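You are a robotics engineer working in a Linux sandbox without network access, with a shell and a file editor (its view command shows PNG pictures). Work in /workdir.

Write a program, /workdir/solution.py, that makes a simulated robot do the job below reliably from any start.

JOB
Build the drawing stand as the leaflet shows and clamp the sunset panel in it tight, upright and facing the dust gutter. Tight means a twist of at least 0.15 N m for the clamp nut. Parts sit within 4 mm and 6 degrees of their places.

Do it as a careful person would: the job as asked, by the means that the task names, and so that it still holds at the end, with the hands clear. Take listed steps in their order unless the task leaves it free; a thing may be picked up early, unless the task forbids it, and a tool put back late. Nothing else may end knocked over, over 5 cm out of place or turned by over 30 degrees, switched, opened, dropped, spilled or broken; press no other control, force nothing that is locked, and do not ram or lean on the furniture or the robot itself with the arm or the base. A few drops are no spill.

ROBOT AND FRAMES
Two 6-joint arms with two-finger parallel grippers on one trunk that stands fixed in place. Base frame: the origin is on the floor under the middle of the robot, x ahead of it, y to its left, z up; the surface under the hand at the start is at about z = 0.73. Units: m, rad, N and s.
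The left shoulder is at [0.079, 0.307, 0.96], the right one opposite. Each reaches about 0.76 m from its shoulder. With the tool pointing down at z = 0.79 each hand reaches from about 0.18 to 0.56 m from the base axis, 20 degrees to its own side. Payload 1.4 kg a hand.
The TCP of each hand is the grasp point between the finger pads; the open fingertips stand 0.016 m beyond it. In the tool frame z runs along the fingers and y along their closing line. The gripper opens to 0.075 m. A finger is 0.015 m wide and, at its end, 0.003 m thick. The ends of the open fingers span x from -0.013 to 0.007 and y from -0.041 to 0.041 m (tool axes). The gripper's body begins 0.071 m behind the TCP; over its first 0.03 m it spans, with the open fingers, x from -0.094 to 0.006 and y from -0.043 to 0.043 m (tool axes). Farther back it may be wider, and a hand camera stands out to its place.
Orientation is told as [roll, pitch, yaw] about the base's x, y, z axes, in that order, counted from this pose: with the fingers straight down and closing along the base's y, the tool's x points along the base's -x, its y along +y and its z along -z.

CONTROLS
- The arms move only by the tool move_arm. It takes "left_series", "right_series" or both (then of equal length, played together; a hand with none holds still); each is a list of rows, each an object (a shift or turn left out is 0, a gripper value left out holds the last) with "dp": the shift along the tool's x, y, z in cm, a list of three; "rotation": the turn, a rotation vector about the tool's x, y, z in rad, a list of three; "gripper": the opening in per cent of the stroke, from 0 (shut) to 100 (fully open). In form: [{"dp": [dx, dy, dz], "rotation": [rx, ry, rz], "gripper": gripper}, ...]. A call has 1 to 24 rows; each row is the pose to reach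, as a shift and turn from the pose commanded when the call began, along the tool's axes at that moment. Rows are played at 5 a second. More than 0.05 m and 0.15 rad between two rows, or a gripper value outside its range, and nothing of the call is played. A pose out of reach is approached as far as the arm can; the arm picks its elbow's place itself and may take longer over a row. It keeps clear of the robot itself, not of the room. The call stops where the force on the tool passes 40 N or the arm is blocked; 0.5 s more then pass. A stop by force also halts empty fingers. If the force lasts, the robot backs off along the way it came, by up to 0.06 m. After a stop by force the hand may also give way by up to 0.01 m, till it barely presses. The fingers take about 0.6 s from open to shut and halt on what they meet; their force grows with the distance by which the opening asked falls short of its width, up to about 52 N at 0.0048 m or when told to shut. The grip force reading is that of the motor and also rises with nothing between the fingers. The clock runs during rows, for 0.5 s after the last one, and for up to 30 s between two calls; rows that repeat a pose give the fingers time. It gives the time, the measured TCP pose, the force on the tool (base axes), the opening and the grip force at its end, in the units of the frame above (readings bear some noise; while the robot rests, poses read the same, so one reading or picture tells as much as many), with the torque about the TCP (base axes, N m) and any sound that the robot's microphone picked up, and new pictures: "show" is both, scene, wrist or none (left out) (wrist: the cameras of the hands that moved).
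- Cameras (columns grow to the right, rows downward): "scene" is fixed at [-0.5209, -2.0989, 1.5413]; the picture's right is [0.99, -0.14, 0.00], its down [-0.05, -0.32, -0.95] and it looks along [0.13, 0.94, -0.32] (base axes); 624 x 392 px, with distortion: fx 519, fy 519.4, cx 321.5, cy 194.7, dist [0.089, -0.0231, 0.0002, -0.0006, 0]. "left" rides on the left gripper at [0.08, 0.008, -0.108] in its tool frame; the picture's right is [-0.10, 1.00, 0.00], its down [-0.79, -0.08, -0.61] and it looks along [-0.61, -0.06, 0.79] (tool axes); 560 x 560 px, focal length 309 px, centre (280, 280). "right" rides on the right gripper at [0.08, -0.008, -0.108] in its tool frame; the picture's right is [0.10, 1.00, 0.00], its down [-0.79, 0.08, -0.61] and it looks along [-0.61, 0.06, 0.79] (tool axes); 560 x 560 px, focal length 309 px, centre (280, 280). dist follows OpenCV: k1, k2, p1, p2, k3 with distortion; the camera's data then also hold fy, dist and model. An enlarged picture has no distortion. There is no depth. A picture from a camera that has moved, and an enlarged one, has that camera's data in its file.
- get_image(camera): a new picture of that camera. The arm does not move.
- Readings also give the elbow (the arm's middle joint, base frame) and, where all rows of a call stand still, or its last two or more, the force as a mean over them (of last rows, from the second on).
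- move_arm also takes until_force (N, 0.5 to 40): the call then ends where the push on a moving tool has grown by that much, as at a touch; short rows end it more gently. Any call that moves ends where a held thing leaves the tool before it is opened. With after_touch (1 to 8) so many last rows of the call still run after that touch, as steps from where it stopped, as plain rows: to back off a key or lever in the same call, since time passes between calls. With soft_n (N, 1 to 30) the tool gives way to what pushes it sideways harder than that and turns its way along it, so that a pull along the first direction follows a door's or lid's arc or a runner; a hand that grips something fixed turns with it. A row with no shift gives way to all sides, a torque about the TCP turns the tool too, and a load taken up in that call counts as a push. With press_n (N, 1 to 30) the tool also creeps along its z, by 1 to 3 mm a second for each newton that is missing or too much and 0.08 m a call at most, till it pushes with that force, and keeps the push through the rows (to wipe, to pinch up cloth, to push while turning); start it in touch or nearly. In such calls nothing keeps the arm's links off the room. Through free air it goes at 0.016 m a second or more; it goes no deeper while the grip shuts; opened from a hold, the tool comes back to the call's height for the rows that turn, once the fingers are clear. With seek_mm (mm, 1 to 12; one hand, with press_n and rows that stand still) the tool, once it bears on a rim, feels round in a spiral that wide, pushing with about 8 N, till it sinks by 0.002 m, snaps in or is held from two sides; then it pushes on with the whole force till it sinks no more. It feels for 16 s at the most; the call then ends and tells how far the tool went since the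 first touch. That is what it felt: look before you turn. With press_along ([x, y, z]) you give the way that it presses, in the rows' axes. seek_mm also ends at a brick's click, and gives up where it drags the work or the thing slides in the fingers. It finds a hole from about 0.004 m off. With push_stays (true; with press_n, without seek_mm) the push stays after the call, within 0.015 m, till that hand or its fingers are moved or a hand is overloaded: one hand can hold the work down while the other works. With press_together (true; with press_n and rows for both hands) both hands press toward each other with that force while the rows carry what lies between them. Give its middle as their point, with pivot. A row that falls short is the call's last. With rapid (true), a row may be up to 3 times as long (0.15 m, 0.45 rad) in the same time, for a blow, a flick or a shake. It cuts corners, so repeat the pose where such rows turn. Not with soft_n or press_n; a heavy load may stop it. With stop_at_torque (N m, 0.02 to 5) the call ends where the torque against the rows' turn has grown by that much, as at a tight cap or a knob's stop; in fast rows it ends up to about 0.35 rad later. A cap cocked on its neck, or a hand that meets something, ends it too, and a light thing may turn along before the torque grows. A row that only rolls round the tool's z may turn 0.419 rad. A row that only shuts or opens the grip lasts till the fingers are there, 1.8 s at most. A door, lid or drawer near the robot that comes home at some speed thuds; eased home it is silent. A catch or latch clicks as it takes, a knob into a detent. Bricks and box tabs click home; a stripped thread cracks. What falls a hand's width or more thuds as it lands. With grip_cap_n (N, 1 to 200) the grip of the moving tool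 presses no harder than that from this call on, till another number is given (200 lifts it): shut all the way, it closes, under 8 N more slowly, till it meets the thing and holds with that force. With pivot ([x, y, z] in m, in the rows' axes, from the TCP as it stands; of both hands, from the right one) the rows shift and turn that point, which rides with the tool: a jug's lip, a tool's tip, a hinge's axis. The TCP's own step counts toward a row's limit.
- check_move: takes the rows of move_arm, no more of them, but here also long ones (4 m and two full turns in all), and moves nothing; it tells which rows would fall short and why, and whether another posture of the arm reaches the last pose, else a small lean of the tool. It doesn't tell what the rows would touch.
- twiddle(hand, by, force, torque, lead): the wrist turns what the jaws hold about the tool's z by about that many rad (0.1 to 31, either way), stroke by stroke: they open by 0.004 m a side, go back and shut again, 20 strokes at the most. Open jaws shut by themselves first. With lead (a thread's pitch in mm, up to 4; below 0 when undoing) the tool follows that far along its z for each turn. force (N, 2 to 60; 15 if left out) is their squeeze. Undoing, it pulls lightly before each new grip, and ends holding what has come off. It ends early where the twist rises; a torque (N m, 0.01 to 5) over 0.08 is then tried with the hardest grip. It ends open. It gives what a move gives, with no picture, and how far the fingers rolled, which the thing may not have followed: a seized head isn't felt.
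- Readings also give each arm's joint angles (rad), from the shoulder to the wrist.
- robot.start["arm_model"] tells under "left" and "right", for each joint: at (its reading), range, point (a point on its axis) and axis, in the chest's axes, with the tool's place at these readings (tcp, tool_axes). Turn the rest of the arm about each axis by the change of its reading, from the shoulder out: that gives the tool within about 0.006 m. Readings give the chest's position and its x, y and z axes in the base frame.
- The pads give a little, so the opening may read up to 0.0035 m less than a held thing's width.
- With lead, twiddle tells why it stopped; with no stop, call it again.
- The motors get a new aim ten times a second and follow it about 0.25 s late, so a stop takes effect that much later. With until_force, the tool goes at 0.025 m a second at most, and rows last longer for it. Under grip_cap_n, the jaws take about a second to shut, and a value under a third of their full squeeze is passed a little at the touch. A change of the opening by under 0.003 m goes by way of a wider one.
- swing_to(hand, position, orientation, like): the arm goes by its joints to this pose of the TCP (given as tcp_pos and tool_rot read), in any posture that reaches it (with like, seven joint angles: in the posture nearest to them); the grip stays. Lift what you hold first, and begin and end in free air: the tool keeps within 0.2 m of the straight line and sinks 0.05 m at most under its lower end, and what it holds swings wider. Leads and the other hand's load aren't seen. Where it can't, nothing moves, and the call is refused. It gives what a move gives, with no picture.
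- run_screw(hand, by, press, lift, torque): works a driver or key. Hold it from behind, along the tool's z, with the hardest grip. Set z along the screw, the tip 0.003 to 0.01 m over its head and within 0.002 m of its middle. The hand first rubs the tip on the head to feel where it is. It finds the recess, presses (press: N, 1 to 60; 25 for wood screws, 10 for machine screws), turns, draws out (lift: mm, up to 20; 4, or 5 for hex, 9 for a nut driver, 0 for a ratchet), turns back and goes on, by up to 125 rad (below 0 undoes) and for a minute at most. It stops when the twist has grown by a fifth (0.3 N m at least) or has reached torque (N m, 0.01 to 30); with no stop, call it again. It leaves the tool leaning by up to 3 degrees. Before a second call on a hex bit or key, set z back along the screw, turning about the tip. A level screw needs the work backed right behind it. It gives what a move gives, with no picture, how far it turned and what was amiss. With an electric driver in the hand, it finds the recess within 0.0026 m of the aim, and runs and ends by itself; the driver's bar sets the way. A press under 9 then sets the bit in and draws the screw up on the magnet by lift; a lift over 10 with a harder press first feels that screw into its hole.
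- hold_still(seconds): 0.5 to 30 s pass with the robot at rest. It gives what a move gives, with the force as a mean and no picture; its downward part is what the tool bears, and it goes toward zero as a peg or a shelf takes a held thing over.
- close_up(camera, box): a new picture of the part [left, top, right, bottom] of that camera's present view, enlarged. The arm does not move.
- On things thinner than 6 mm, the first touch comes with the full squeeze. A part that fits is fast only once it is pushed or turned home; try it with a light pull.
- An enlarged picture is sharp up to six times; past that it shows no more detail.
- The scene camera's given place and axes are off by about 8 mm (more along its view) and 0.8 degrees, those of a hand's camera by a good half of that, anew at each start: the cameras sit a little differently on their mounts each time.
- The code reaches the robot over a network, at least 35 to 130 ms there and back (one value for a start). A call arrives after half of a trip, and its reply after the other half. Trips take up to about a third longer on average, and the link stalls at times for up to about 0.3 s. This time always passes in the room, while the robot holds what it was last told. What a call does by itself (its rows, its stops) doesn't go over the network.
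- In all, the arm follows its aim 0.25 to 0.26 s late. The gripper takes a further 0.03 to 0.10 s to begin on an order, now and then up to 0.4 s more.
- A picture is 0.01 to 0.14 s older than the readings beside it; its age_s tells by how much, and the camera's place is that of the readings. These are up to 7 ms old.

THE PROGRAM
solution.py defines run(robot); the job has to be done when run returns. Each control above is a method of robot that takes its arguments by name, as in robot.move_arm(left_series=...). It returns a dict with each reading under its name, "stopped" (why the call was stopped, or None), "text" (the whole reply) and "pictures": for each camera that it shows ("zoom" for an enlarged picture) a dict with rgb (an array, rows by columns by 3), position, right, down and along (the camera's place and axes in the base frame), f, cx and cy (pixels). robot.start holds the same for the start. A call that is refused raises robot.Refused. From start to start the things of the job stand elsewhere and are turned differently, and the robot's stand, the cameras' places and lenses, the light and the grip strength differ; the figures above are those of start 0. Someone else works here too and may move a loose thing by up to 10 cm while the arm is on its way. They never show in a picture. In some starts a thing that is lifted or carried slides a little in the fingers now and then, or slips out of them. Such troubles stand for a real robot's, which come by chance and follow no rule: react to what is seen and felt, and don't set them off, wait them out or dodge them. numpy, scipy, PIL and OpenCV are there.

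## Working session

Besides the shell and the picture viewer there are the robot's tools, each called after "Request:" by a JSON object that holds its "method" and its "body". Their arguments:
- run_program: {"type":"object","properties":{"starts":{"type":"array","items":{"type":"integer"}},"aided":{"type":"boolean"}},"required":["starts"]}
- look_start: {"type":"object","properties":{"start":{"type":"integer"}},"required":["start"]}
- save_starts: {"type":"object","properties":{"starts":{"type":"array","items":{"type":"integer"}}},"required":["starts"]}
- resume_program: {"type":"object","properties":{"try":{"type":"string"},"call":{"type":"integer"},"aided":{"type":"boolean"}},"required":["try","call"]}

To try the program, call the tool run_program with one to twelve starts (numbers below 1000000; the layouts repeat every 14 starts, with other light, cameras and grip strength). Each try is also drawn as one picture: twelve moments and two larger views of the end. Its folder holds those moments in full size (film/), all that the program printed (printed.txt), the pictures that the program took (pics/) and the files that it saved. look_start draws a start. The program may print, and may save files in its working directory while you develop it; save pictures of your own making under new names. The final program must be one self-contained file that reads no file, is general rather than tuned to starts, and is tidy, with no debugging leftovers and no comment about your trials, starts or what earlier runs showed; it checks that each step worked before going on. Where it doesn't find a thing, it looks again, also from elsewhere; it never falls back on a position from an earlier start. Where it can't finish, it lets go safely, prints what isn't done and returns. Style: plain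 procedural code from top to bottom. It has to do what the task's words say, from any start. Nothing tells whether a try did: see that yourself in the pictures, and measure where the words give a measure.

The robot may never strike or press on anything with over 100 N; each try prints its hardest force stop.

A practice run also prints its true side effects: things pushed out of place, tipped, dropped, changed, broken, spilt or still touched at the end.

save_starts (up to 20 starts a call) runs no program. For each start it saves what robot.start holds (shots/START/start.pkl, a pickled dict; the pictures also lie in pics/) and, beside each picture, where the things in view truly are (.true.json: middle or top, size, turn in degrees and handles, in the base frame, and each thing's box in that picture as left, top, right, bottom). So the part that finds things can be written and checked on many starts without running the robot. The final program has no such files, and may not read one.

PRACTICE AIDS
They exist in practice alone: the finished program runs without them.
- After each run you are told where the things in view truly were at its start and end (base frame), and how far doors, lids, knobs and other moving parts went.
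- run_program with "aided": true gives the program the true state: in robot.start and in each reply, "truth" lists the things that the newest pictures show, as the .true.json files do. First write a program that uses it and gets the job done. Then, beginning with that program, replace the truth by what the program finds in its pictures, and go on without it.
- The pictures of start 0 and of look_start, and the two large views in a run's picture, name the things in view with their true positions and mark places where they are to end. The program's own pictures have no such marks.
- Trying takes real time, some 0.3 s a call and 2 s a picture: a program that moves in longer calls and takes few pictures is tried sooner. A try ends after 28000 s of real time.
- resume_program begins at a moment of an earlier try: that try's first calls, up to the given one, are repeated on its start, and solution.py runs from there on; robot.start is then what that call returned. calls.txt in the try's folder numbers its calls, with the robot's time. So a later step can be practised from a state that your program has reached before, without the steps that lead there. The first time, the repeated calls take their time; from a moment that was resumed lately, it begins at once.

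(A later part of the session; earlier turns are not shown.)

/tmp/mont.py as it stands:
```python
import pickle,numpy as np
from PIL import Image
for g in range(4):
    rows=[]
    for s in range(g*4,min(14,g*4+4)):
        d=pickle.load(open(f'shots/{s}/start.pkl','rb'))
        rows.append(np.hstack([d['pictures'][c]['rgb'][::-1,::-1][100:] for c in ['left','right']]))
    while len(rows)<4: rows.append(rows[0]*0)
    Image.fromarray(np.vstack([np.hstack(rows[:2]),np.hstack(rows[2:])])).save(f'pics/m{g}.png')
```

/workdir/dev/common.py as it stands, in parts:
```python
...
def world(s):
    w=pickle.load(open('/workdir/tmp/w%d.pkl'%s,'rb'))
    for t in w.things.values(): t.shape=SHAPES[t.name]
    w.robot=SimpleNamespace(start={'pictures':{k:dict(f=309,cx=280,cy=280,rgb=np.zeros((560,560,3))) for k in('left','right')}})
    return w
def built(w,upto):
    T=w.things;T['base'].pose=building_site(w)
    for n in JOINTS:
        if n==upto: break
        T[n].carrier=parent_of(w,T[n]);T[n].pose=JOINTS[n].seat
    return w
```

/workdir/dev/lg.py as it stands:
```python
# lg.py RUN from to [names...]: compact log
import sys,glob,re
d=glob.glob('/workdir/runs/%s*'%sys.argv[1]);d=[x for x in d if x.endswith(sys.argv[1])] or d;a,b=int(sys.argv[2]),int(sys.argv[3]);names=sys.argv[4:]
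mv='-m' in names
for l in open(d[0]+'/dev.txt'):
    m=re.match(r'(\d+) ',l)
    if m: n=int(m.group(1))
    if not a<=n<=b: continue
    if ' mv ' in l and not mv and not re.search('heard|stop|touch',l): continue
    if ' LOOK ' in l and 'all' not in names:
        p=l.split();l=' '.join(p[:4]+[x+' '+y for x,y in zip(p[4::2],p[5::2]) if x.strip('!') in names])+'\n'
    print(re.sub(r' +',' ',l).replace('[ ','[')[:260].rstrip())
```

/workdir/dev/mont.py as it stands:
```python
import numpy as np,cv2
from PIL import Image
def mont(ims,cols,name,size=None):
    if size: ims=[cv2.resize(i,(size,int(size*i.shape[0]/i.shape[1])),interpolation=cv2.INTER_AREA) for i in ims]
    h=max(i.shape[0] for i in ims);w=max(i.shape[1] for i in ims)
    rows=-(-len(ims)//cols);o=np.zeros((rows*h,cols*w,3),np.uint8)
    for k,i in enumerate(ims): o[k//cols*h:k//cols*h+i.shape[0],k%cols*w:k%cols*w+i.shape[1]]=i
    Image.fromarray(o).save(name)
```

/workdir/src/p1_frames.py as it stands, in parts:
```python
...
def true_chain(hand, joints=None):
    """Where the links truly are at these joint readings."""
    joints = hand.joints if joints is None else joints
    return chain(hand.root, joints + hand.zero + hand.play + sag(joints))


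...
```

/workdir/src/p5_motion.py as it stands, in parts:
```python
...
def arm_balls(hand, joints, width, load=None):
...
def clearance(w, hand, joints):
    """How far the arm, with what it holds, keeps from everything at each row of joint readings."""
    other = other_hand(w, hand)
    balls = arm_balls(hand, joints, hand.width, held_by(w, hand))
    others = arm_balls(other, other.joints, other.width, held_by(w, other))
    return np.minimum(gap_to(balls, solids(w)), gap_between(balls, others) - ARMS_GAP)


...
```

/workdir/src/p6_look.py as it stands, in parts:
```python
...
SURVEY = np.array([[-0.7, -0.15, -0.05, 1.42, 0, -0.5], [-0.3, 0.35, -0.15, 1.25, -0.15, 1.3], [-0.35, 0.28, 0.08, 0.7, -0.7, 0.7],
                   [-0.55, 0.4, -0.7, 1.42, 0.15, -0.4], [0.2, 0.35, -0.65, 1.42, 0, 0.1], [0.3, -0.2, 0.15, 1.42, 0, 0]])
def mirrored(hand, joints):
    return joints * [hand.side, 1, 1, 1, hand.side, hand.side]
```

View /workdir/tmp/a.png

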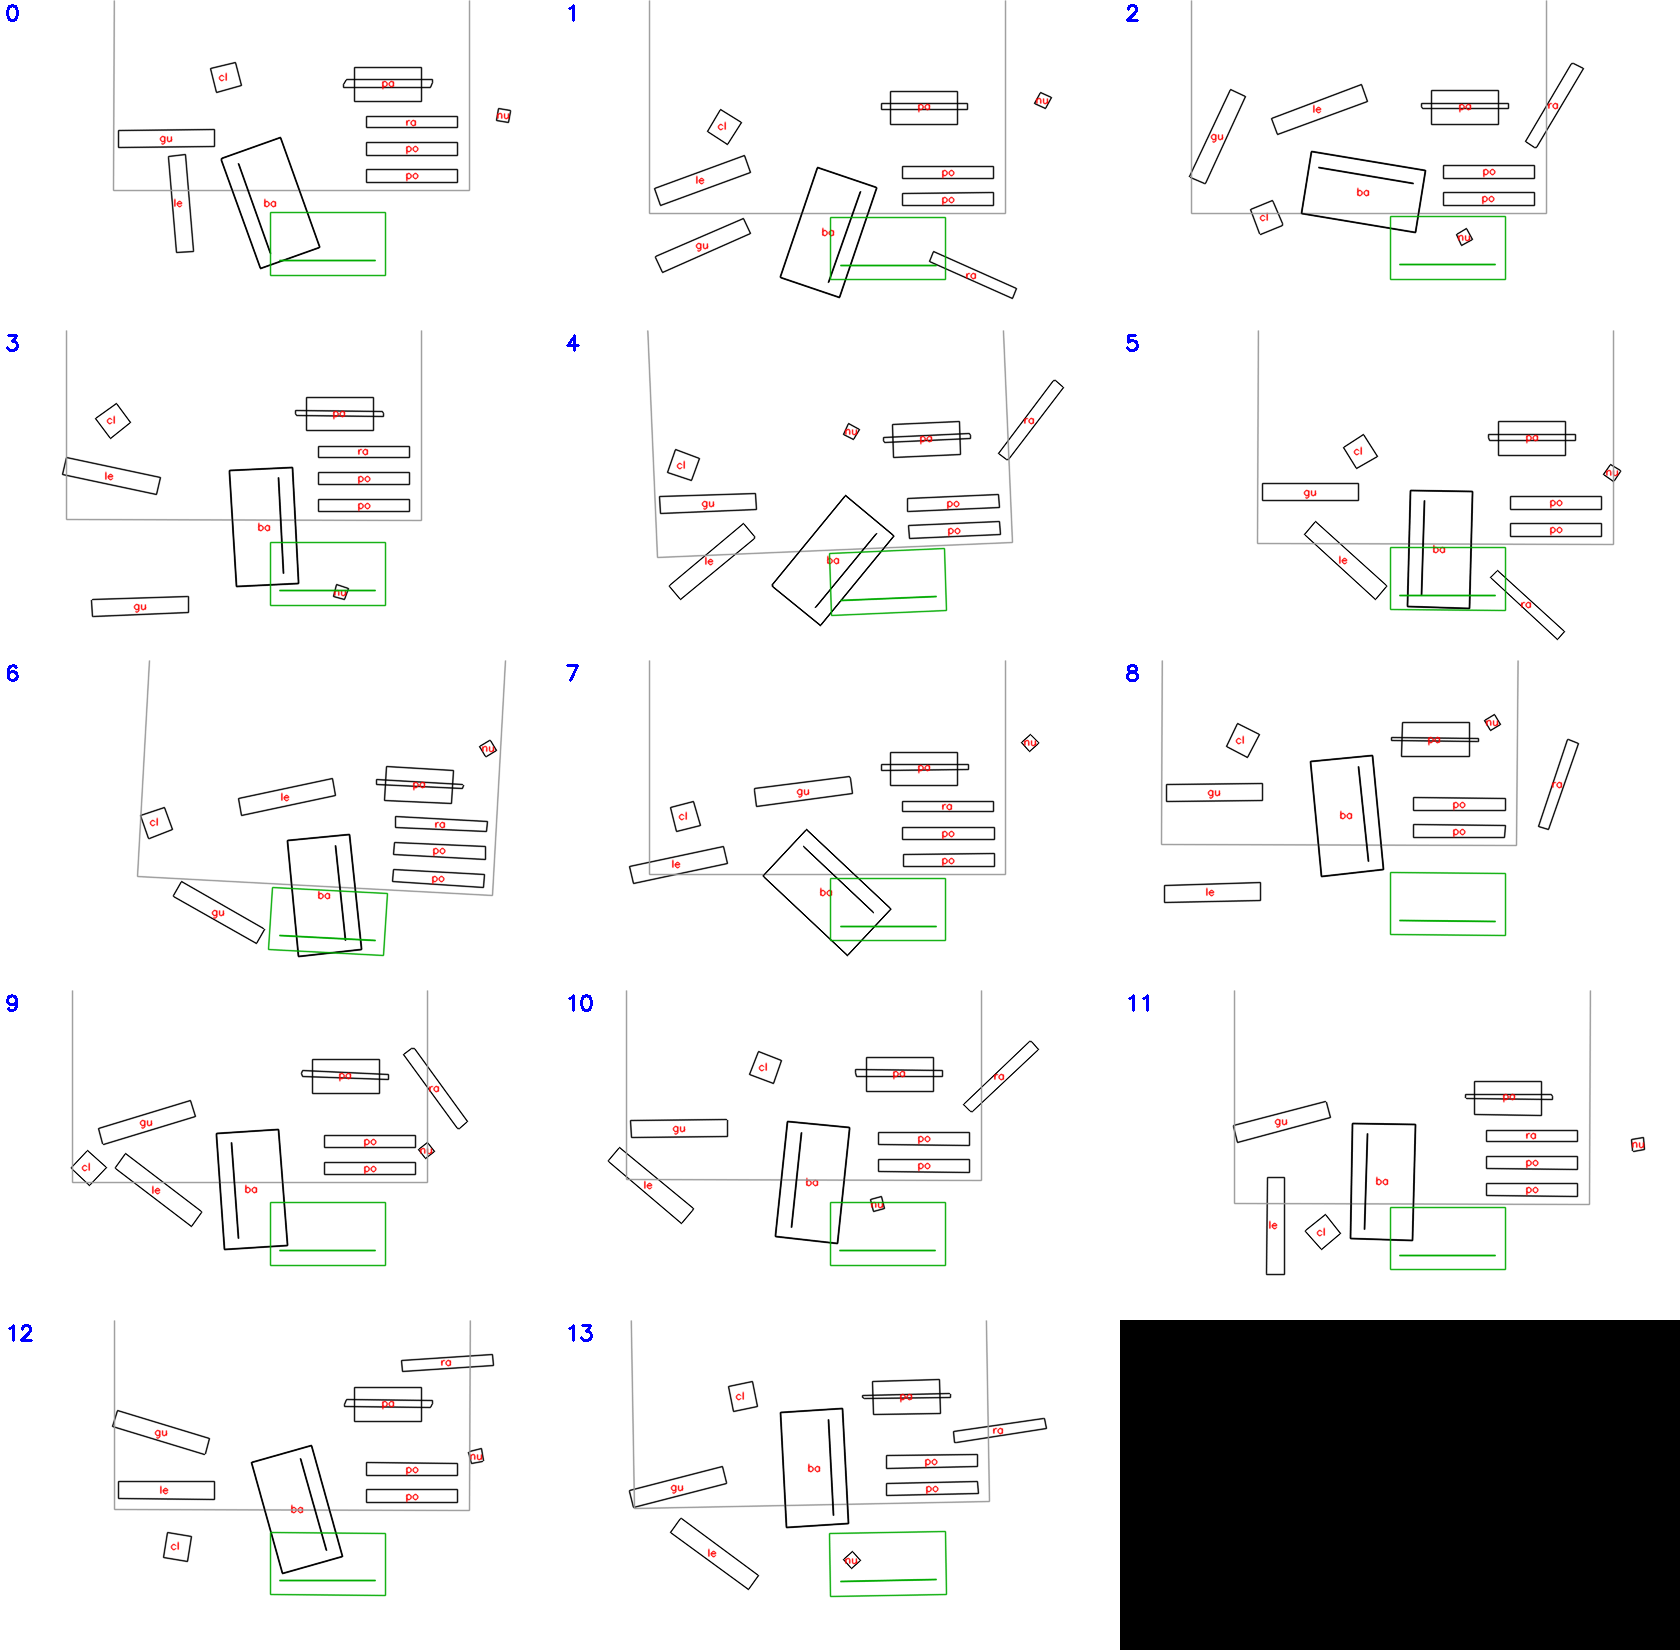

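```bash
cd /workdir/dev; cat e2.py; echo ------; cat e3.py; python lg.py 027 0 999 nut rail clamp -m | tail -30; python lg.py 028 0 380 nut -m | head -40; python lg.py 030 0 999 nut -m | tail -40
```

```text
def experiment(robot):
    w=restore(robot,'../029_start0/ck_k5.pkl');t=w.things['nut'];hand=t.carrier;rail=w.things['rail']
    def tools(h,r):
        p=(place_of(rail)@JOINTS['nut'].seat)[:3,3];b=math.atan2(*(p-hand.shoulder[:3,3])[1::-1])
        return frame(p+[0,0,h])@turn(Z,b+r)@DOWN@frame(-held)
    held=t.pose[:3,3].copy();R=np.linspace(1.6,-1.6,24);hi=0
    for k in range(3):
        h=off(w,t)[2]*MM;r=1.6
        while r>-1.55:
            d=.06 if hi else .8 if h>.0016 else .2
            play(w,[(hand,bearing(hand,shift(z=-.00024*(1.6-r))@tools(h,np.linspace(r,r-d,7)[1:]),held,np.array([0,0,-1])))]);r-=d
            lag=(aimed_joints(hand)-hand.joints)[5]*1e3
            say('r %.2f lag %.0f Mz %.2f'%(r,lag,w.reading['right_moment'][2]),w.reading['right_force'],off(w,t)[:3])
            if lag>22 or hi:
                hi+=1;w.robot.get_image(camera='right');say('  yaws',[DEV.truth[n]['yaw'] for n in('clamp nut','panel clamp','head rail','stand base')],DEV.truth['clamp nut']['foot_top_z'])
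            if hi>24: return
        assume(w,t,rail,place_of(t),[.001,.001,.001,.02,.02,.01])
        set_grip(w,hand,.036);look(w,hand,t,rail);say('open',off(w,t),DEV.truth['clamp nut']['foot_top_z'],DEV.truth['panel clamp']['foot_top_z'],DEV.truth['head rail']['foot_top_z'])
        h=off(w,t)[2]*MM
        play(w,[(hand,postures_for(hand,tools(h,R[::-1])))]);glide(w,hand,tools(h,R[0]),.008,True)
        set_grip(w,hand,0);assume(w,t,hand,place_of(t),[.001,.001,.001,.02,.02,.01]);checkpoint(w,'k%d'%k)
------
def experiment(robot):
    PLAY_DOUBT[:]=[.003,.003,.003,.006,.006,.006]
    w=aided_start(robot);base=w.things['base'];log=[]
    for hand in w.hands:
        park(w,other_hand(w,hand));spot=middle(base)
        bearing, rise, roll, reach, dip = w.random.uniform([-PI, 0.25, -1.3, 0.2, 0.0], [PI, 1.5, 1.3, 0.38, 0.6], (30000, 5)).T
        cameras = frame(spot) @ turn(Z, bearing) @ turn(X, PI / 2 + rise) @ turn(Z, roll) @ shift(z=-reach)
        joints, room = joints_for(hand, cameras @ turn(X, -dip) @ inv(hand.mount))
        J=joints[room>.1][:3000];J=np.concatenate([j[clearance(w,hand,j)>.035] for j in np.array_split(J,10)])
        pick=[0]
        while len(pick)<45: pick.append(norm(J[:,None]-J[pick],axis=2).min(1).argmax())
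        for n,j in enumerate(J[pick]):
            try: travel(w,hand,j)
            except Failed as e: say(e);continue
            todo=[None]+([np.eye(6)[k]*s*.05 for k in range(6) for s in(1,-1)] if n==5 else [])
            for d in todo:
                if d is None: d=w.random.choice([-.03,.03],6)
                play(w,[(hand,[j+d/2,j+d,j+d,j+d/2,j])])
                v=take_view(w,hand);follow_things(w,v)
                log.append((hand.name,hand.joints.copy(),d,v.picture,dump(w)))
    pickle.dump(log,open('cal.pkl','wb'))
327 mv l15 p[280.3 380.2 1068.3] F[0.1 0.8 -1.4] M[0.02, -0.01, -0.03] w65.5 g0
328 mv l1 p[279.8 380.5 1068.4] F[1.2 -0.5 1.6] M[0.04, -0.02, 0.01] w75.0 g0
329 mv r20 p[585.3 -461.1 797.2] F[-6.1 2.6 0.3] M[0.03, -0.01, 0.0] w75.0 g0
330 LOOK r f309 nut 70,66/0/58
331 mv r4 p[585.7 -463.5 769.4] F[-4. 0.4 0. ] M[-0.02, 0.01, 0.0] w52.0 g0
332 LOOK r f309 nut 68,61/0/58
333 mv r11 p[590.7 -465.3 748.3] F[-5.9 1.5 0.9] M[0.03, 0.01, -0.01] w52.0 g0
334 mv r1 p[590.3 -464.9 748.1] F[-4.2 1.3 0.1] M[0.06, -0.01, -0.01] w24.8 g53
335 mv r6 p[587.5 -462.1 793.9] F[3.8 -2.1 -1.1] M[0.02, 0.02, 0.01] w24.8 g52
336 LOOK r f309 nut 86,82/1/38
336 in hand [-1.6 0.5 -0.3 6.6 18.7 0. ] [-0. -0. 21. 0. -0. 1047.2] 1.002709865555353 True
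336 CHECKPOINT tooknut real 199s
337 mv r19 p[364.7 -97.7 997.2] F[3.1 1.1 0.5] M[-0.02, -0.02, 0.03] w24.7 g52
338 LOOK r f309 rail 90,75/1/81 clamp 94,91/4/91 nut 81,64/0/38
339 mv r8 p[366. -96.8 989.5] F[-0.1 0.1 -0.2] M[0.02, -0.01, -0.02] w24.7 g52
340 mv l17 p[264.7 -15.7 1022.8] F[0.4 2.3 -0.5] M[0.04, 0.05, -0.05] w75.0 g0
341 LOOK r f309 rail 89,69/1/76 clamp 90,86/0/71 nut 81,76/0/38
342 LOOK l f1037 rail 92,89/2/81 clamp 86,78/1/100 nut 80,70/16/41
343 mv r9 p[366.7 -102. 975.7] F[2.2 1.3 -0.1] M[-0.01, -0.03, 0.01] w24.7 g52
344 mv r8 p[366.4 -99.5 979.2] F[-0.3 -0.7 -0.4] M[0.01, -0.01, 0.0] w24.7 g52
345 mv r8 p[366.7 -99.9 976.8] F[-1.4 0.2 -0.3] M[0.03, -0.01, -0.01] w24.7 g52
346 LOOK r f309 rail 97,93/1/71 clamp 92,89/0/68 nut 92,83/0/39
347 LOOK l f1037 rail 90,87/1/83 clamp 84,77/0/101 nut 76,73/1/39
347 miss [-2.2 -0.6 17.3 -2.2 -0.7 17.3] [-1.1 -2. 17.3 0.2 4. 9. ]
348 mv r8 p[367.6 -102.3 977.2] F[-0.3 -0.1 -0.7] M[0.02, 0.05, 0.01] w24.7 g52
349 mv r8 p[367.2 -100.7 976.9] F[-0.2 -0.5 -0.1] M[-0.01, -0.03, -0.03] w24.7 g52
350 LOOK r f309 rail 95,84/0/72 clamp 92,89/0/69 nut 84,72/0/39
351 LOOK l f1037 rail 91,87/1/83 clamp 85,80/0/101 nut 79,76/0/39
351 miss [-0.5 0.3 17.7 -0.5 0.3 17.7] [-0.6 -0.2 17.7 0.2 1.6 0.4]
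351 CHECKPOINT over real 243s
352 mv l23 p[277.8 380.6 1067.2] F[-1.4 0.5 -2.7] M[0.03, 0.05, -0.01] w75.0 g0
353 mv r24 p[368.2 -99.7 980.6] F[0.8 0.2 -0.2] M[0.02, 0.0, -0.01] w24.8 g52
354 mv r24 p[368. -97.7 978.6] F[0.8 1.4 -0.4] M[-0.01, 0.0, 0.0] w24.8 g52
355 mv r5 p[368.1 -99.8 979.2] F[2. 0. -0.3] M[-0.04, 0.0, -0.01] w24.8 g52
356 mv r8 p[366.9 -98.3 976.5] F[0.9 1. 0.3] M[0.04, -0.01, 0.0] w24.8 g52
357 mv r8 p[367.1 -98.4 978. ] F[-1.1 -1.3 -1.6] M[0.03, 0.02, 0.01] w24.8 g52
358 mv r8 p[367.4 -100.1 977.2] F[-1.8 -1. -0.8] M[-0.03, 0.01, 0.01] w24.8 g52
359 mv r8 p[366.7 -99.7 977.4] F[-0.1 -1.2 -1.9] M[0.0, 0.01, 0.01] w24.8 g52
360 mv r8 p[367.8 -100.1 977.2] F[-1.9 -1.1 -0.9] M[0.04, -0.03, -0.02] w24.8 g52
361 mv r8 p[368.1 -98.6 978. ] F[-2.4 -1.9 -1.4] M[0.01, 0.02, 0.0] w24.8 g52
362 mv r8 p[367.6 -99.8 977.1] F[-1.5 -1.3 -2.3] M[-0.04, -0.03, 0.01] w24.8 g52
363 LOOK r f309 nut 66,66/0/39
363 off [-0.9 -0.8 17.3 -53.9 28.3 44.2]
364 mv r8 p[367.6 -99.6 977.8] F[1.1 1.5 0.5] M[-0.04, -0.03, -0.04] w24.8 g52
365 mv r8 p[368.4 -98.6 977.7] F[-1.5 -1. -0.3] M[0.01, 0.01, 0.01] w24.7 g52
366 LOOK r f309 nut 89,83/0/39
366 off [0.5 -0.6 17.9 -54.9 24. 41.5]
367 mv r8 p[367.3 -98.6 971.3] F[-1.1 -0.6 -1.5] M[0.03, -0.02, 0.02] w24.7 g52
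367 down [-0.3 1. 11.5 -48.1 23.6 38.4]
368 LOOK r f309 nut 97,91/0/39
368 down [0.1 0.6 11.4 -50. 24.4 41.1] {'name': 'clamp nut', 'centre': [0.367, -0.1, 0.961], 'size': [0.028, 0.028, 0.014], 'yaw': 57.0, 'tilt': 2, 'foot_top_z': [0.953, 0.968]}
369 mv r24 p[367.6 -101.7 967.5] F[-1.3 -0.2 -1.9] M[0.02, 0.0, 0.02] w24.7 g52 {'stop_at_torque': 0.25}
369 turned [0.5 0.7 7.5 -35.3 17.1 -12.4] [-3.8 -3.9 0.4 -1.3 4.3 5.3]
370 mv r1 p[368.1 -102.1 967.2] F[0.5 0.8 -0.4] M[-0.01, -0.01, -0.04] w35.7 g0
371 LOOK r f309 nut 82,67/4/58
371 open [-0.4 0.1 6. -29.5 13.5 -12.4] {'name': 'clamp nut', 'centre': [0.367, -0.1, 0.955], 'size': [0.028, 0.028, 0.014], 'yaw': -126.0, 'tilt': 0, 'foot_top_z': [0.948, 0.962]}
372 mv r24 p[368.3 -101.1 965.3] F[-2.2 -1.1 -1. ] M[0.02, 0.0, -0.03] w35.7 g0
373 mv r8 p[367.9 -99. 965.9] F[0.9 -0.3 0.3] M[-0.03, 0.02, 0.01] w35.7 g0
374 mv r1 p[368. -99.2 966. ] F[-0.4 0.3 1.1] M[-0.02, 0.0, 0.01] w24.8 g52
375 mv r24 p[365.9 -101.5 965.2] F[2.2 0.5 4.9] M[0.02, -0.02, 0.01] w24.8 g52 {'stop_at_torque': 0.25}
375 turned [-1. 0.9 5.1 -41.1 15.4 -57.8] [-1.6 -1.9 7.2 -8.7 -5.7 11.3]
376 mv r1 p[365.5 -101.3 965.6] F[-0.4 0.2 0.4] M[0.02, 0.02, 0.02] w35.9 g0
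377 LOOK r f309 nut 72,64/4/58
377 open [0.2 -0.5 5.1 -26.1 18.5 -57.9] {'name': 'clamp nut', 'centre': [0.367, -0.1, 0.954], 'size': [0.028, 0.028, 0.014], 'yaw': 56.0, 'tilt': 0, 'foot_top_z': [0.947, 0.961]}
378 mv r24 p[367.4 -101.2 964.6] F[-1.9 -1.9 -1.4] M[0.01, -0.04, -0.03] w35.9 g0
379 mv r8 p[367.4 -100.3 964.8] F[1. 1.3 0.3] M[-0.01, 0.0, -0.04] w35.9 g0
380 mv r1 p[367.7 -99.3 964.4] F[1.3 1.5 2.6] M[0.07, 0.03, 0.02] w24.8 g52
528 yaws [-176.0, -92.0, -92.0, -88.0] [0.942, 0.956]
529 mv r6 p[370.4 -100.8 961.7] F[2.7 3.4 5.4] M[-0.12, 0.03, 0.78] w25.0 g53
529 r 0.48 lag 89 Mz 0.78 [2.7, 3.4, 5.4] [-2.4 0.6 -0.5]
530 yaws [-179.0, -92.0, -92.0, -88.0] [0.942, 0.956]
531 mv r6 p[370.4 -101. 961.7] F[-2.9 0.3 2.9] M[-0.15, 0.01, 0.85] w25.0 g52
531 r 0.42 lag 93 Mz 0.85 [-2.9, 0.3, 2.9] [-2.3 0.8 -0.5]
532 yaws [178.0, -92.0, -92.0, -88.0] [0.942, 0.956]
533 mv r6 p[370.6 -101. 961.8] F[-0.8 -0.5 1.7] M[0.1, 0.05, 0.89] w25.0 g52
533 r 0.36 lag 100 Mz 0.89 [-0.8, -0.5, 1.7] [-2.5 0.1 -0.4]
534 yaws [176.0, -92.0, -92.0, -88.0] [0.942, 0.956]
535 mv r6 p[370.8 -101.2 961.7] F[-3.8 -2. 0.6] M[-0.09, -0.02, 0.89] w25.2 g52
535 r 0.30 lag 102 Mz 0.89 [-3.8, -2.0, 0.6] [-2.7 0.1 -0.5]
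536 yaws [172.0, -92.0, -92.0, -88.0] [0.942, 0.956]
537 mv r6 p[371.3 -101.2 961.7] F[0.7 0.9 4.2] M[-0.01, 0.01, 1.04] w25.2 g52
537 r 0.24 lag 108 Mz 1.04 [0.7, 0.9, 4.2] [-3. -0.2 -0.5]
538 yaws [170.0, -92.0, -92.0, -88.0] [0.942, 0.956]
539 mv r6 p[371.3 -101.6 961.4] F[-3.1 -0.2 4.1] M[-0.13, -0.02, 1.03] w25.2 g52
539 r 0.18 lag 115 Mz 1.03 [-3.1, -0.2, 4.1] [-3.2 0.1 -0.8]
540 yaws [167.0, -92.0, -92.0, -88.0] [0.942, 0.956]
541 mv r6 p[371.2 -101.2 961.7] F[2. 3.3 5.4] M[-0.15, -0.01, 0.98] w25.5 g52
541 r 0.12 lag 105 Mz 0.98 [2.0, 3.3, 5.4] [-2.7 -0.2 -0.5]
542 yaws [166.0, -92.0, -92.0, -88.0] [0.942, 0.956]
543 mv r6 p[371.1 -101.1 961.5] F[2.3 2.9 7.8] M[-0.15, -0.01, 0.95] w25.8 g51
543 r 0.06 lag 99 Mz 0.95 [2.3, 2.9, 7.8] [-2.4 -0.9 -0.7]
544 yaws [165.0, -92.0, -92.0, -88.0] [0.942, 0.956]
545 mv r6 p[371.7 -100.9 961.4] F[-2.7 0.3 4. ] M[-0.12, 0.03, 0.86] w26.2 g52
545 r -0.00 lag 86 Mz 0.86 [-2.7, 0.3, 4.0] [-2.5 -1.5 -0.8]
546 yaws [164.0, -92.0, -92.0, -88.0] [0.942, 0.956]
547 mv r6 p[372.2 -100.6 961.8] F[-3. -1.3 2.2] M[0.07, -0.07, 0.73] w26.4 g53
547 r -0.06 lag 79 Mz 0.73 [-3.0, -1.3, 2.2] [-2.4 -2.1 -0.5]
548 yaws [164.0, -92.0, -92.0, -88.0] [0.942, 0.956]
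549 mv r6 p[372.2 -100.3 961.8] F[2.2 2.8 7.7] M[0.0, -0.05, 0.71] w26.5 g52
549 r -0.12 lag 79 Mz 0.71 [2.2, 2.8, 7.7] [-2.1 -2.3 -0.5]
550 yaws [163.0, -92.0, -92.0, -88.0] [0.942, 0.956]
551 mv r6 p[371.3 -100.4 961.5] F[-1.5 0.2 4.9] M[-0.17, -0.03, 0.08] w25.2 g52
551 r -0.18 lag 10 Mz 0.08 [-1.5, 0.2, 4.9] [-1.2 -1.8 -0.8]
552 yaws [165.0, -89.0, -89.0, -88.0] [0.942, 0.956]
553 mv r6 p[371.7 -100.5 961.8] F[-0.6 0.1 4.3] M[-0.13, -0.05, 0.22] w25.2 g52
553 r -0.24 lag 27 Mz 0.22 [-0.6, 0.1, 4.3] [-1.3 -2.1 -0.5]
554 yaws [163.0, -91.0, -91.0, -88.0] [0.942, 0.957]
```

```bash
cd /workdir/dev; python lg.py 030 0 528 nut | grep -v " mv " | cut -c1-110; python lg.py 029 0 999 nut | cut -c1-130 | head -50; tail -30 ../runs/030_start0/printed.txt; ls ../runs/030_start0
```

```text
483 r 1.40 lag 12 Mz 0.05 [-1.8, -2.2, -0.2] [-0.4 -0.5 -0.1]
484 r 1.20 lag 10 Mz 0.03 [-2.6, -2.6, 0.1] [-1. 0.1 -0. ]
485 r 1.00 lag 10 Mz 0.05 [-3.4, -1.9, -0.2] [-0.6 0. -0. ]
486 r 0.80 lag 11 Mz 0.05 [-2.5, -1.5, 0.4] [-0.3 -1.2 -0. ]
487 r 0.60 lag 15 Mz -0.01 [1.2, 1.1, 1.8] [0.2 -1.5 0. ]
488 r 0.40 lag 9 Mz 0.05 [-3.3, -2.1, 0.4] [-0. -0.7 0.1]
489 r 0.20 lag 10 Mz 0.01 [-1.2, -0.4, -0.4] [-0.1 -0.9 0.1]
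490 r 0.00 lag 13 Mz 0.07 [-1.7, -1.5, 1.3] [0.1 -0.6 -0.1]
491 r -0.20 lag 11 Mz 0.03 [3.2, 1.8, 3.6] [0.8 -1.6 -0.3]
492 r -0.40 lag 10 Mz 0.05 [1.8, 0.9, 3.5] [0.3 -1.4 -0.4]
493 r -0.60 lag 7 Mz 0.04 [3.2, 1.6, 3.3] [0.8 -1.5 -0.4]
494 r -0.80 lag 12 Mz 0.03 [-3.6, -2.6, 0.7] [0.9 -0.9 -0.6]
495 r -1.00 lag 10 Mz 0.06 [2.9, 2.5, 4.2] [0.8 -1.3 -0.2]
496 r -1.20 lag 10 Mz 0.02 [-1.1, -0.1, 1.1] [1.2 -1. -0.4]
497 r -1.40 lag 12 Mz 0.08 [2.4, 0.8, 3.7] [0.5 -1.8 -0.5]
498 r -1.60 lag 16 Mz 0.12 [-2.3, -1.4, 0.9] [1. -0.9 -0.3]
500 LOOK r f309 nut 69,54/3/55
500 open [-0.2 -0.1 -0.2 9.5 -3. -57. ] [0.942, 0.956] [0.92, 0.942] [0.91, 0.957]
503 CHECKPOINT k0 real 337s
504 r 1.40 lag 15 Mz 0.15 [-0.2, 0.6, 2.5] [-0.4 -0. -0.4]
505 r 1.20 lag 29 Mz 0.21 [-2.5, -1.2, 2.3] [-0.5 0.5 -0.5]
506 yaws [-144.0, -91.0, -91.0, -88.0] [0.942, 0.956]
507 r 1.14 lag 42 Mz 0.28 [-2.1, -0.5, 1.7] [-1.2 0.8 -0.8]
508 yaws [-147.0, -91.0, -91.0, -88.0] [0.942, 0.956]
509 r 1.08 lag 38 Mz 0.33 [1.1, 0.2, 4.7] [-0.7 0.6 -0.6]
510 yaws [-150.0, -91.0, -91.0, -88.0] [0.942, 0.956]
511 r 1.02 lag 48 Mz 0.31 [-0.9, -0.4, 3.3] [-1.3 1. -0.8]
512 yaws [-153.0, -91.0, -91.0, -88.0] [0.942, 0.956]
513 r 0.96 lag 47 Mz 0.41 [-3.1, -1.4, 2.1] [-1.4 1.2 -0.8]
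514 yaws [-156.0, -91.0, -91.0, -88.0] [0.942, 0.956]
515 r 0.90 lag 54 Mz 0.43 [-1.4, -1.1, 4.2] [-1.2 0.9 -0.9]
516 yaws [-159.0, -91.0, -91.0, -88.0] [0.942, 0.956]
517 r 0.84 lag 58 Mz 0.54 [-1.7, -1.2, 1.4] [-1.3 0.8 -0.8]
518 yaws [-162.0, -91.0, -91.0, -88.0] [0.942, 0.956]
519 r 0.78 lag 64 Mz 0.54 [-2.9, -1.8, 1.8] [-1.7 0.9 -0.8]
520 yaws [-165.0, -91.0, -91.0, -88.0] [0.942, 0.956]
521 r 0.72 lag 69 Mz 0.60 [1.9, 3.1, 6.0] [-1.7 1. -0.7]
522 yaws [-167.0, -91.0, -92.0, -88.0] [0.942, 0.956]
523 r 0.66 lag 69 Mz 0.69 [-3.7, -2.1, 1.5] [-2.2 0.3 -0.6]
524 yaws [-170.0, -91.0, -92.0, -88.0] [0.942, 0.956]
525 r 0.60 lag 76 Mz 0.70 [-4.2, -1.4, 0.8] [-2.7 0.3 -0.5]
526 yaws [-173.0, -92.0, -92.0, -88.0] [0.942, 0.956]
527 r 0.54 lag 84 Mz 0.74 [-3.3, -0.9, 2.2] [-2.4 0.3 -0.7]
528 yaws [-176.0, -92.0, -92.0, -88.0] [0.942, 0.956]
405 r 0.80 lag 11 Mz 0.04 [-1.9, -1.8, 0.1] [-0.8 -1.1 2.4]
406 r 0.00 lag 13 Mz 0.03 [-2.2, -1.8, 1.0] [0.1 -1.3 2.3]
407 r -0.80 lag 10 Mz 0.07 [1.5, 0.2, 2.1] [0.5 -1.1 2.2]
408 r -1.60 lag 5 Mz 0.06 [3.3, 1.6, 4.2] [0.4 -1.8 2. ]
410 LOOK r f309 nut 82,70/4/58
410 open [-0.2 -0. 2.4 -2.2 0.5 -34.1] [0.945, 0.959] [0.92, 0.942] [0.91, 0.957]
413 CHECKPOINT k0 real 194s
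414 r 0.80 lag 5 Mz 0.05 [-3.3, -2.8, -0.2] [-0.7 1. 2.4]
415 r 0.00 lag 10 Mz 0.02 [-1.5, -0.1, 0.7] [-1.6 1. 2.4]
416 r -0.80 lag 8 Mz 0.04 [3.8, 1.9, 3.3] [-1. 1.8 2.3]
417 r -1.60 lag 9 Mz 0.06 [2.2, 1.6, 3.0] [-1.1 1.7 2.1]
419 LOOK r f309 nut 77,70/5/58
419 open [0.1 0.2 2.4 -10.2 7.9 -85.4] [0.944, 0.958] [0.92, 0.942] [0.91, 0.957]
422 CHECKPOINT k1 real 214s
423 r 0.80 lag 6 Mz 0.03 [-4.2, -2.3, -0.9] [-1.6 -0.8 2.3]
424 r 0.00 lag 7 Mz 0.03 [-4.2, -2.5, -0.3] [0. -0.5 2.5]
425 r -0.80 lag 11 Mz 0.06 [2.4, 2.4, 2.7] [0.2 0. 2.5]
426 r -1.60 lag 10 Mz 0.04 [-2.7, -1.0, 0.5] [-0.1 -0.3 2.1]
428 LOOK r f309 nut 81,79/1/58
428 open [-0.2 -0.3 1.8 5.9 -0.2 126.6] [0.944, 0.958] [0.92, 0.942] [0.91, 0.957]
431 CHECKPOINT k2 real 234s
432 r 0.80 lag 5 Mz 0.04 [-3.0, -3.0, -0.3] [-0.1 -0.7 1.7]
433 r 0.00 lag 11 Mz 0.04 [-3.8, -1.9, 0.5] [-1.6 0.3 1.6]
434 r -0.80 lag 9 Mz 0.06 [3.3, 2.4, 5.2] [-1.5 1.2 1.3]
435 r -1.60 lag 11 Mz 0.05 [1.6, 1.8, 5.0] [-1.2 0.5 1.3]
437 LOOK r f309 nut 77,64/2/58
437 open [-0. 0.2 1.3 -2.6 1.9 78.8] [0.943, 0.957] [0.92, 0.942] [0.91, 0.957]
440 CHECKPOINT k3 real 258s
441 r 1.40 lag 9 Mz 0.01 [-2.8, -2.1, -0.4] [-1.1 0.2 1.1]
442 r 1.20 lag 11 Mz 0.04 [-1.3, -0.8, -0.6] [-0.7 -0.7 1.1]
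443 r 1.00 lag 16 Mz 0.06 [1.0, -0.2, 0.7] [-0.5 -0.5 1.5]
444 r 0.80 lag 12 Mz 0.03 [-3.7, -2.6, 0.3] [-0.4 -0.7 1.1]
445 r 0.60 lag 9 Mz 0.04 [-2.7, -2.0, -0.6] [-0.5 -0.2 1.2]
446 r 0.40 lag 12 Mz 0.07 [2.4, 1.2, 3.1] [0.2 0.2 1.5]
447 r 0.20 lag 14 Mz 0.04 [-2.2, -0.6, 0.3] [0.6 -0.7 1.3]
448 r 0.00 lag 13 Mz 0.08 [-0.4, -0.5, 2.1] [0.5 -0.4 1.2]
449 r -0.20 lag 12 Mz 0.04 [3.3, 2.8, 4.7] [0.9 -0.7 1.2]
450 r -0.40 lag 14 Mz 0.09 [3.1, 2.0, 3.8] [0.4 -0.3 1.2]
451 r -0.60 lag 8 Mz 0.00 [0.9, 0.5, 1.2] [0. -0.5 1.1]
452 r -0.80 lag 15 Mz 0.01 [3.0, 1.6, 3.2] [0.3 -0.7 1. ]
453 r -1.00 lag 9 Mz 0.07 [-3.6, -1.3, 2.0] [0.7 0. 0.8]
454 r -1.20 lag 14 Mz 0.01 [2.9, 2.1, 4.6] [0.1 -0.1 0.9]
455 r -1.40 lag 11 Mz 0.05 [3.5, 1.2, 4.8] [-0.1 0.1 0.6]
456 r -1.60 lag 8 Mz 0.04 [1.2, 0.4, 2.6] [0.3 -1.2 0.8]
458 LOOK r f309 nut 79,70/2/58
458 open [0.1 -0.2 0.8 6.2 -5.4 31.1] [0.943, 0.957] [0.92, 0.942] [0.91, 0.957]
461 CHECKPOINT k4 real 322s
462 r 1.40 lag 9 Mz 0.04 [-3.0, -2.5, -0.2] [-0.1 -1.1 1.1]
463 r 1.20 lag 13 Mz 0.04 [-1.9, -2.2, 0.1] [-0.3 -1.1 1.1]
464 r 1.00 lag 13 Mz 0.07 [-2.8, -2.7, -0.4] [-0.9 -0.8 0.7]
calls.txt
ck_k0.pkl
dev.txt
film
film.png
ov
pics
printed.txt
solution.py
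```

```bash
cd /workdir/dev; tail -22 ../runs/024_start11/dev.txt | cut -c1-330; grep -h " mv " ../runs/0*/dev.txt | sed -E 's/.* g[0-9-]+ //' | sed -E 's/[0-9.]+/N/g' | sort | uniq -c | sort -rn | head -20 | cut -c1-250; python lg.py 024_start0 0 999 x | grep -v LOOK | cut -c1-150 | head -70
```

```text
177  mv l1 p[553.4 255.  766.2] F[1.  0.6 0. ] M[-0.03, 0.01, 0.01] w33.5 g60   
178  mv l6 p[545.  264.9 811.5] F[ 0.5 -0.4 -0.5] M[0.02, -0.01, -0.01] w0.0 g41  stopped in row 6 (left hand): the held thing left the tool; the commanded pose is now the measured one stopped in row 6 (left hand): the held thing left the tool; the commanded pose is now the measured one
178 Traceback (most recent call last):
  File "solution.py", line 1509, in run
    try: experiment(robot)
         ~~~~~~~~~~^^^^^^^
  File "solution.py", line 1532, in experiment
    for n in ['post 1','post 2','ledge','gutter','rail']: do(w,n)
                                                          ~~^^^^^
  File "solution.py", line 1523, in do
    take(w,t,m)
    ~~~~^^^^^^^
  File "solution.py", line 1173, in take
    glide(w, hand, backed_off(tool_pose(hand), 0.05), 0.01)
    ~~~~~^^^^^^^^^^^^^^^^^^^^^^^^^^^^^^^^^^^^^^^^^^^^^^^^^^
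  File "solution.py", line 828, in glide
    go_through(w, hand, postures_for(hand, straight(tool_pose(hand), T)), pace, exactly, opening)
    ~~~~~~~~~~^^^^^^^^^^^^^^^^^^^^^^^^^^^^^^^^^^^^^^^^^^^^^^^^^^^^^^^^^^^^^^^^^^^^^^^^^^^^^^^^^^^
  File "solution.py", line 799, in go_through
    raise Failed(f"the {hand.name} arm did not get there ({stopped or 'it fell short'})")
<run_path>.Failed: the left arm did not get there (stopped in row 6 (left hand): the held thing left the tool; the commanded pose is now the measured one)

   1864   
     24   right joints allow a turn about the tool's z of: [N, -N]
     20   left joints allow a turn about the tool's z of: [N, -N]
     17 N  mv {'seconds': N}  
     13 N  mv {'seconds': N}  stops so far: N, the hardest at N N
     12  stopped in row N (left hand): the force on the tool passed its limit at N N (the readings are from after the stop); the commanded pose is now the measured one stops so far: N, the hardest at N N | stopped in row N (left hand): the force on t
      8   left joints allow a turn about the tool's z of: [N, -N] | right joints allow a turn about the tool's z of: [N, -N]
      6 {'stop_at_torque': N}  
      4   stops so far: N, the hardest at N N
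      2   right hand out of reach, approached as far as the arm can: row N (row N: the arm would meet the robot's body; short by N m and N rad)
      1  stopped in row N (left hand): the held thing left the tool; the commanded pose is now the measured one stopped in row N (left hand): the held thing left the tool; the commanded pose is now the measured one
      1   heard: thud
26 CHECKPOINT survey real 61s
44 CHECKPOINT base real 113s
55 in hand [-3.3 0.3 0.8 -1.1 -25.3 15. ] [0. 8.4 -71.1 -1702.1 1702.1 793.7] 0.8400000000000001 True
55 CHECKPOINT tookpost 1 real 139s
67 miss [-1.4 -0.2 -0.9 -1.4 -0.3 -0.9 -1.3 -0.3 -0.7 -1.3 -0.2 -0.8]
72 miss [-1.3 0.1 0.2 -1.3 0.1 0.1 -1.2 0.1 0.2 -1.2 0.1 0.2]
77 miss [-0.5 0. 0.4 -0.5 0. 0.5 -0.5 0. 0.5 -0.5 0. 0.5]
78 lowered [1 1] [1.1 7.2 17.9 0.9 7.2 17.6 0.9 6.9 17.6 1.1 6.9 17.9]
80 stuck [1.7 -0.6 17.6 1.5 -0.6 18.1 1.5 -0.9 18.3 1.7 -0.9 17.8]
86 miss [-0.1 0.3 -0. -0.1 0.3 -0.1 -0.1 0.3 -0. -0.1 0.3 -0. ]
87 lowered [-1 1] [-15.6 7.4 21.2 -15.7 7.4 20.9 -15.7 7.2 19.6 -15.6 7.2 19.9]
89 stuck [-16. 4.5 21.6 -16.1 4.5 21.5 -16.1 4.3 20.4 -16. 4.3 20.5]
93 miss [-1.8 -0.8 -0.5 -1.8 -0.7 -0.4 -1.8 -0.8 -0.3 -1.8 -0.8 -0.3]
97 miss [-0.6 -1. -1.5 -0.6 -1. -1.5 -0.6 -1. -1.4 -0.6 -1. -1.4]
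101 miss [-1. 0.8 0.1 -1. 0.8 0.1 -1. 0.8 0.1 -1. 0.8 0. ]
102 lowered [1 1] [1.7 2.5 15.7 1.5 2.5 15.6 1.5 2.3 15.7 1.7 2.3 15.8]
104 home [1.2 1.5 -0.1 1.2 1.5 -0.1 1.2 1.4 0.1 1.2 1.4 0.1]
108 released [0.9 -0.4 -0.5 1. -0.4 -0.4 1. -0.4 -0.4 0.9 -0.4 -0.4]
108 CHECKPOINT post 1 real 259s
118 in hand [-2.7 0. 1. 4.8 -36.7 -5.9] [0. 7.4 -69.2 -1643.3 1643.3 855.4] 0.7699213337199996 True
118 CHECKPOINT tookpost 2 real 282s
129 miss [0.1 0.9 -0.6 0.1 0.8 -0.7 0.1 0.8 -0.7 0.1 0.9 -0.6]
130 lowered [-1 1] [0.1 6.2 18.1 -0. 6.2 17.8 -0. 6. 17.7 0.1 6. 18. ]
132 stuck [0.1 -0.4 18.5 -0.1 -0.4 18.9 -0.1 -0.6 18.8 0.1 -0.6 18.4]
139 miss [-2. 1.6 -0.8 -2. 1.5 -0.7 -1.8 1.5 -0.7 -1.9 1.6 -0.8]
144 miss [-0.3 1.6 -0.1 -0.3 1.5 -0.1 -0.2 1.5 -0.2 -0.2 1.6 -0.2]
147 miss [-0.7 -0.2 -1.4 -0.7 -0.2 -1.4 -0.7 -0.2 -1.4 -0.7 -0.2 -1.4]
148 lowered [1 1] [2.1 3.2 16.9 2. 3.2 16.7 2. 3.1 16.9 2.1 3.1 17. ]
150 home [2.3 2.5 -0.1 2.2 2.5 -0.2 2.2 2.2 -0.2 2.3 2.2 -0. ]
154 released [0.8 0.1 0.5 0.7 0.1 0.5 0.7 -0.1 0.6 0.8 -0.1 0.6]
154 CHECKPOINT post 2 real 380s
164 in hand [-1.1 -0.1 0.8 -3.5 -6.2 -0.7] [0. -0. 22. 0. -0. 3141.6] 5.398315580992717 False
182 in hand [1.2 -0. -0.7 1.4 0.1 3. ] [-31. 0. 21.9 0. -174.5 0. ] 3.6049306934049565 True
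182 CHECKPOINT tookledge real 433s
193 miss [-0.9 0.3 -0.6 -0.9 0.4 -0.5 -0.3 0.4 -0.2 -0.3 0.3 -0.2]
194 lowered [1 -1] [0.1 0.2 9.4 0.2 0.2 9.4 0.2 -0.7 9.4 0.1 -0.7 9.4]
196 home [-0.3 -0.6 -0.7 -0.2 -0.6 -0.8 -0.2 -0.8 -0.7 -0.3 -0.8 -0.6]
200 released [-0.2 -0.5 0.2 -0.2 -0.5 0.2 -0.2 -0.4 0.1 -0.2 -0.4 0.1]
200 CHECKPOINT ledge real 480s
210 in hand [-0.8 0.3 -0.9 -10.4 16.5 2. ] [-5.1 0. 24.9 0. -436.3 0. ] 0.4417993877991493 True
210 CHECKPOINT tookgutter real 500s
222 miss [-0.8 -0.2 0.7 -0.8 -0.2 0.7 -0.9 -0.2 0.4 -0.9 -0.2 0.4]
223 lowered [-1 -1] [1.4 0.7 1.3 1.5 0.7 1.3 1.5 0.4 1.6 1.4 0.4 1.6]
225 home [0.5 -0.9 -2.2 0.6 -0.9 -2. 0.6 -1.5 -1.3 0.5 -1.5 -1.5]
229 released [-0.3 0.4 -1.1 -0. 0.4 -1. -0.1 -0.9 0.2 -0.3 -0.9 0.2]
229 CHECKPOINT gutter real 553s
240 in hand [0.3 0.1 0.4 -0.6 12.1 -3.6] [1.6 0. 19.8 0. 261.8 0. ] 0.750379097519176 True
240 CHECKPOINT tookrail real 575s
250 miss [-0.7 1.3 0.9 -0.7 1.3 1. -0.3 1.4 0.4 -0.3 1.3 0.3]
253 miss [-0. 0.4 -0.5 -0. 0.4 -0.4 0.2 0.4 -0.6 0.2 0.4 -0.6]
254 lowered [-1 -1] [1.1 -0.2 13.7 1.1 -0.2 13.6 1.1 -0.4 15.2 1.1 -0.4 15.3]
256 home [0.4 0.4 0.8 0.4 0.4 0.9 0.4 -0.1 1.1 0.4 -0.1 0.9]
260 released [-0.3 -0.2 0.5 -0.3 -0.2 0.5 -0.3 -0.1 0.3 -0.3 -0.1 0.4]
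260 CHECKPOINT rail real 625s
```

```bash
cd /workdir/dev; cat > t1.py <<'E'
from common import *
w=world(0);h=w.hands[1]
for a in SURVEY:
    j=mirrored(h,a);b=arm_balls(h,j,.075);C=true_chain(h,j)[6]@h.mount
    print(a,'low %.3f far %.3f'%((b[:,2]-b[:,3]).min(),(b[:,0]+b[:,3]).max()),'tcp',true_chain(h,j)[6][:3,3],'cam',C[:3,3],C[:3,2])
for s in (0,6,13):
    w=built(world(s),None)
    for h in w.hands: h.joints=np.array([0.35 * h.side, -0.35, 0.2, 1.25, 0, 0]);h.width=.075
    print([clearance(w,h,mirrored(h,SURVEY)) for h in w.hands])
E
python t1.py; cat t_plan.py
```

```text
[-0.7  -0.15 -0.05  1.42  0.   -0.5 ] low 0.987 far 0.322 tcp [ 0.24 -0.12  1.09] cam [ 0.13 -0.16  1.17] [ 0.77  0.32 -0.54]
[-0.3   0.35 -0.15  1.25 -0.15  1.3 ] low 0.956 far 0.510 tcp [ 0.43 -0.2   0.98] cam [ 0.43 -0.3   1.07] [-0.03  0.74 -0.68]
[-0.35  0.28  0.08  0.7  -0.7   0.7 ] low 0.957 far 0.503 tcp [ 0.42 -0.08  0.98] cam [ 0.39 -0.21  0.99] [ 0.22  0.97 -0.08]
[-0.55  0.4  -0.7   1.42  0.15 -0.4 ] low 0.982 far 0.472 tcp [ 0.41 -0.09  1.1 ] cam [ 0.29 -0.12  1.16] [ 0.89  0.19 -0.42]
[ 0.2   0.35 -0.65  1.42  0.    0.1 ] low 0.984 far 0.507 tcp [ 0.44 -0.38  1.1 ] cam [ 0.32 -0.37  1.17] [ 0.89 -0.06 -0.45]
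[ 0.3  -0.2   0.15  1.42  0.    0.  ] low 0.987 far 0.367 tcp [ 0.26 -0.36  1.05] cam [ 0.16 -0.34  1.14] [ 0.74 -0.17 -0.65]
[array([0.1 , 0.05, 0.05, 0.08, 0.08, 0.09]), array([0.1 , 0.03, 0.03, 0.07, 0.09, 0.1 ])]
[array([0.1 , 0.06, 0.05, 0.07, 0.07, 0.1 ]), array([0.1 , 0.05, 0.05, 0.07, 0.1 , 0.1 ])]
[array([0.1 , 0.05, 0.05, 0.07, 0.07, 0.1 ]), array([0.1 , 0.03, 0.03, 0.08, 0.09, 0.1 ])]
from common import *
names=[a for a in sys.argv[1:] if not a.isdigit()] or list(JOINTS)
for s in [int(a) for a in sys.argv[1:] if a.isdigit()] or range(14):
    print('start',s)
    for n in names:
        w=built(world(s),n);t=w.things[n]
        for k in range(3):
            t0=time.time();g=GRIPS[t.kind]
            try: m=plan_move(w,t,place_of(parent_of(w,t))@JOINTS[n].seat,JOINTS[n].entry+.018,allowed=(g.tools[:,2,2]<-.999) if n=='nut' else (g.widths>.01)|(n=='panel'))
            except Failed as e: print('  ',n,e);break
            G=g.tools[m.grip];sk=untwist(inv(place_of(t)@G)@m.tool)[3:]
            print('  ',n,m.hand.name,'final' if m.final else 'stage %s'%m.goal[:2,3],'cost %.1f'%m.cost,'at',G[:3,3]*1e3,'tilt %.0f'%np.degrees(np.arctan2(-G[2,0],-G[2,2])),'skew %.2f'%norm(sk),'%.1fs'%(time.time()-t0),
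              'drawn %.2f'%norm(untwist(inv(place_of(t)@G)@true_chain(m.hand,drawn_into_reach(m.hand,place_of(t),G))[6])[3:]) if n=='panel' else '')
            if m.final: break
            t.pose=m.goal
```

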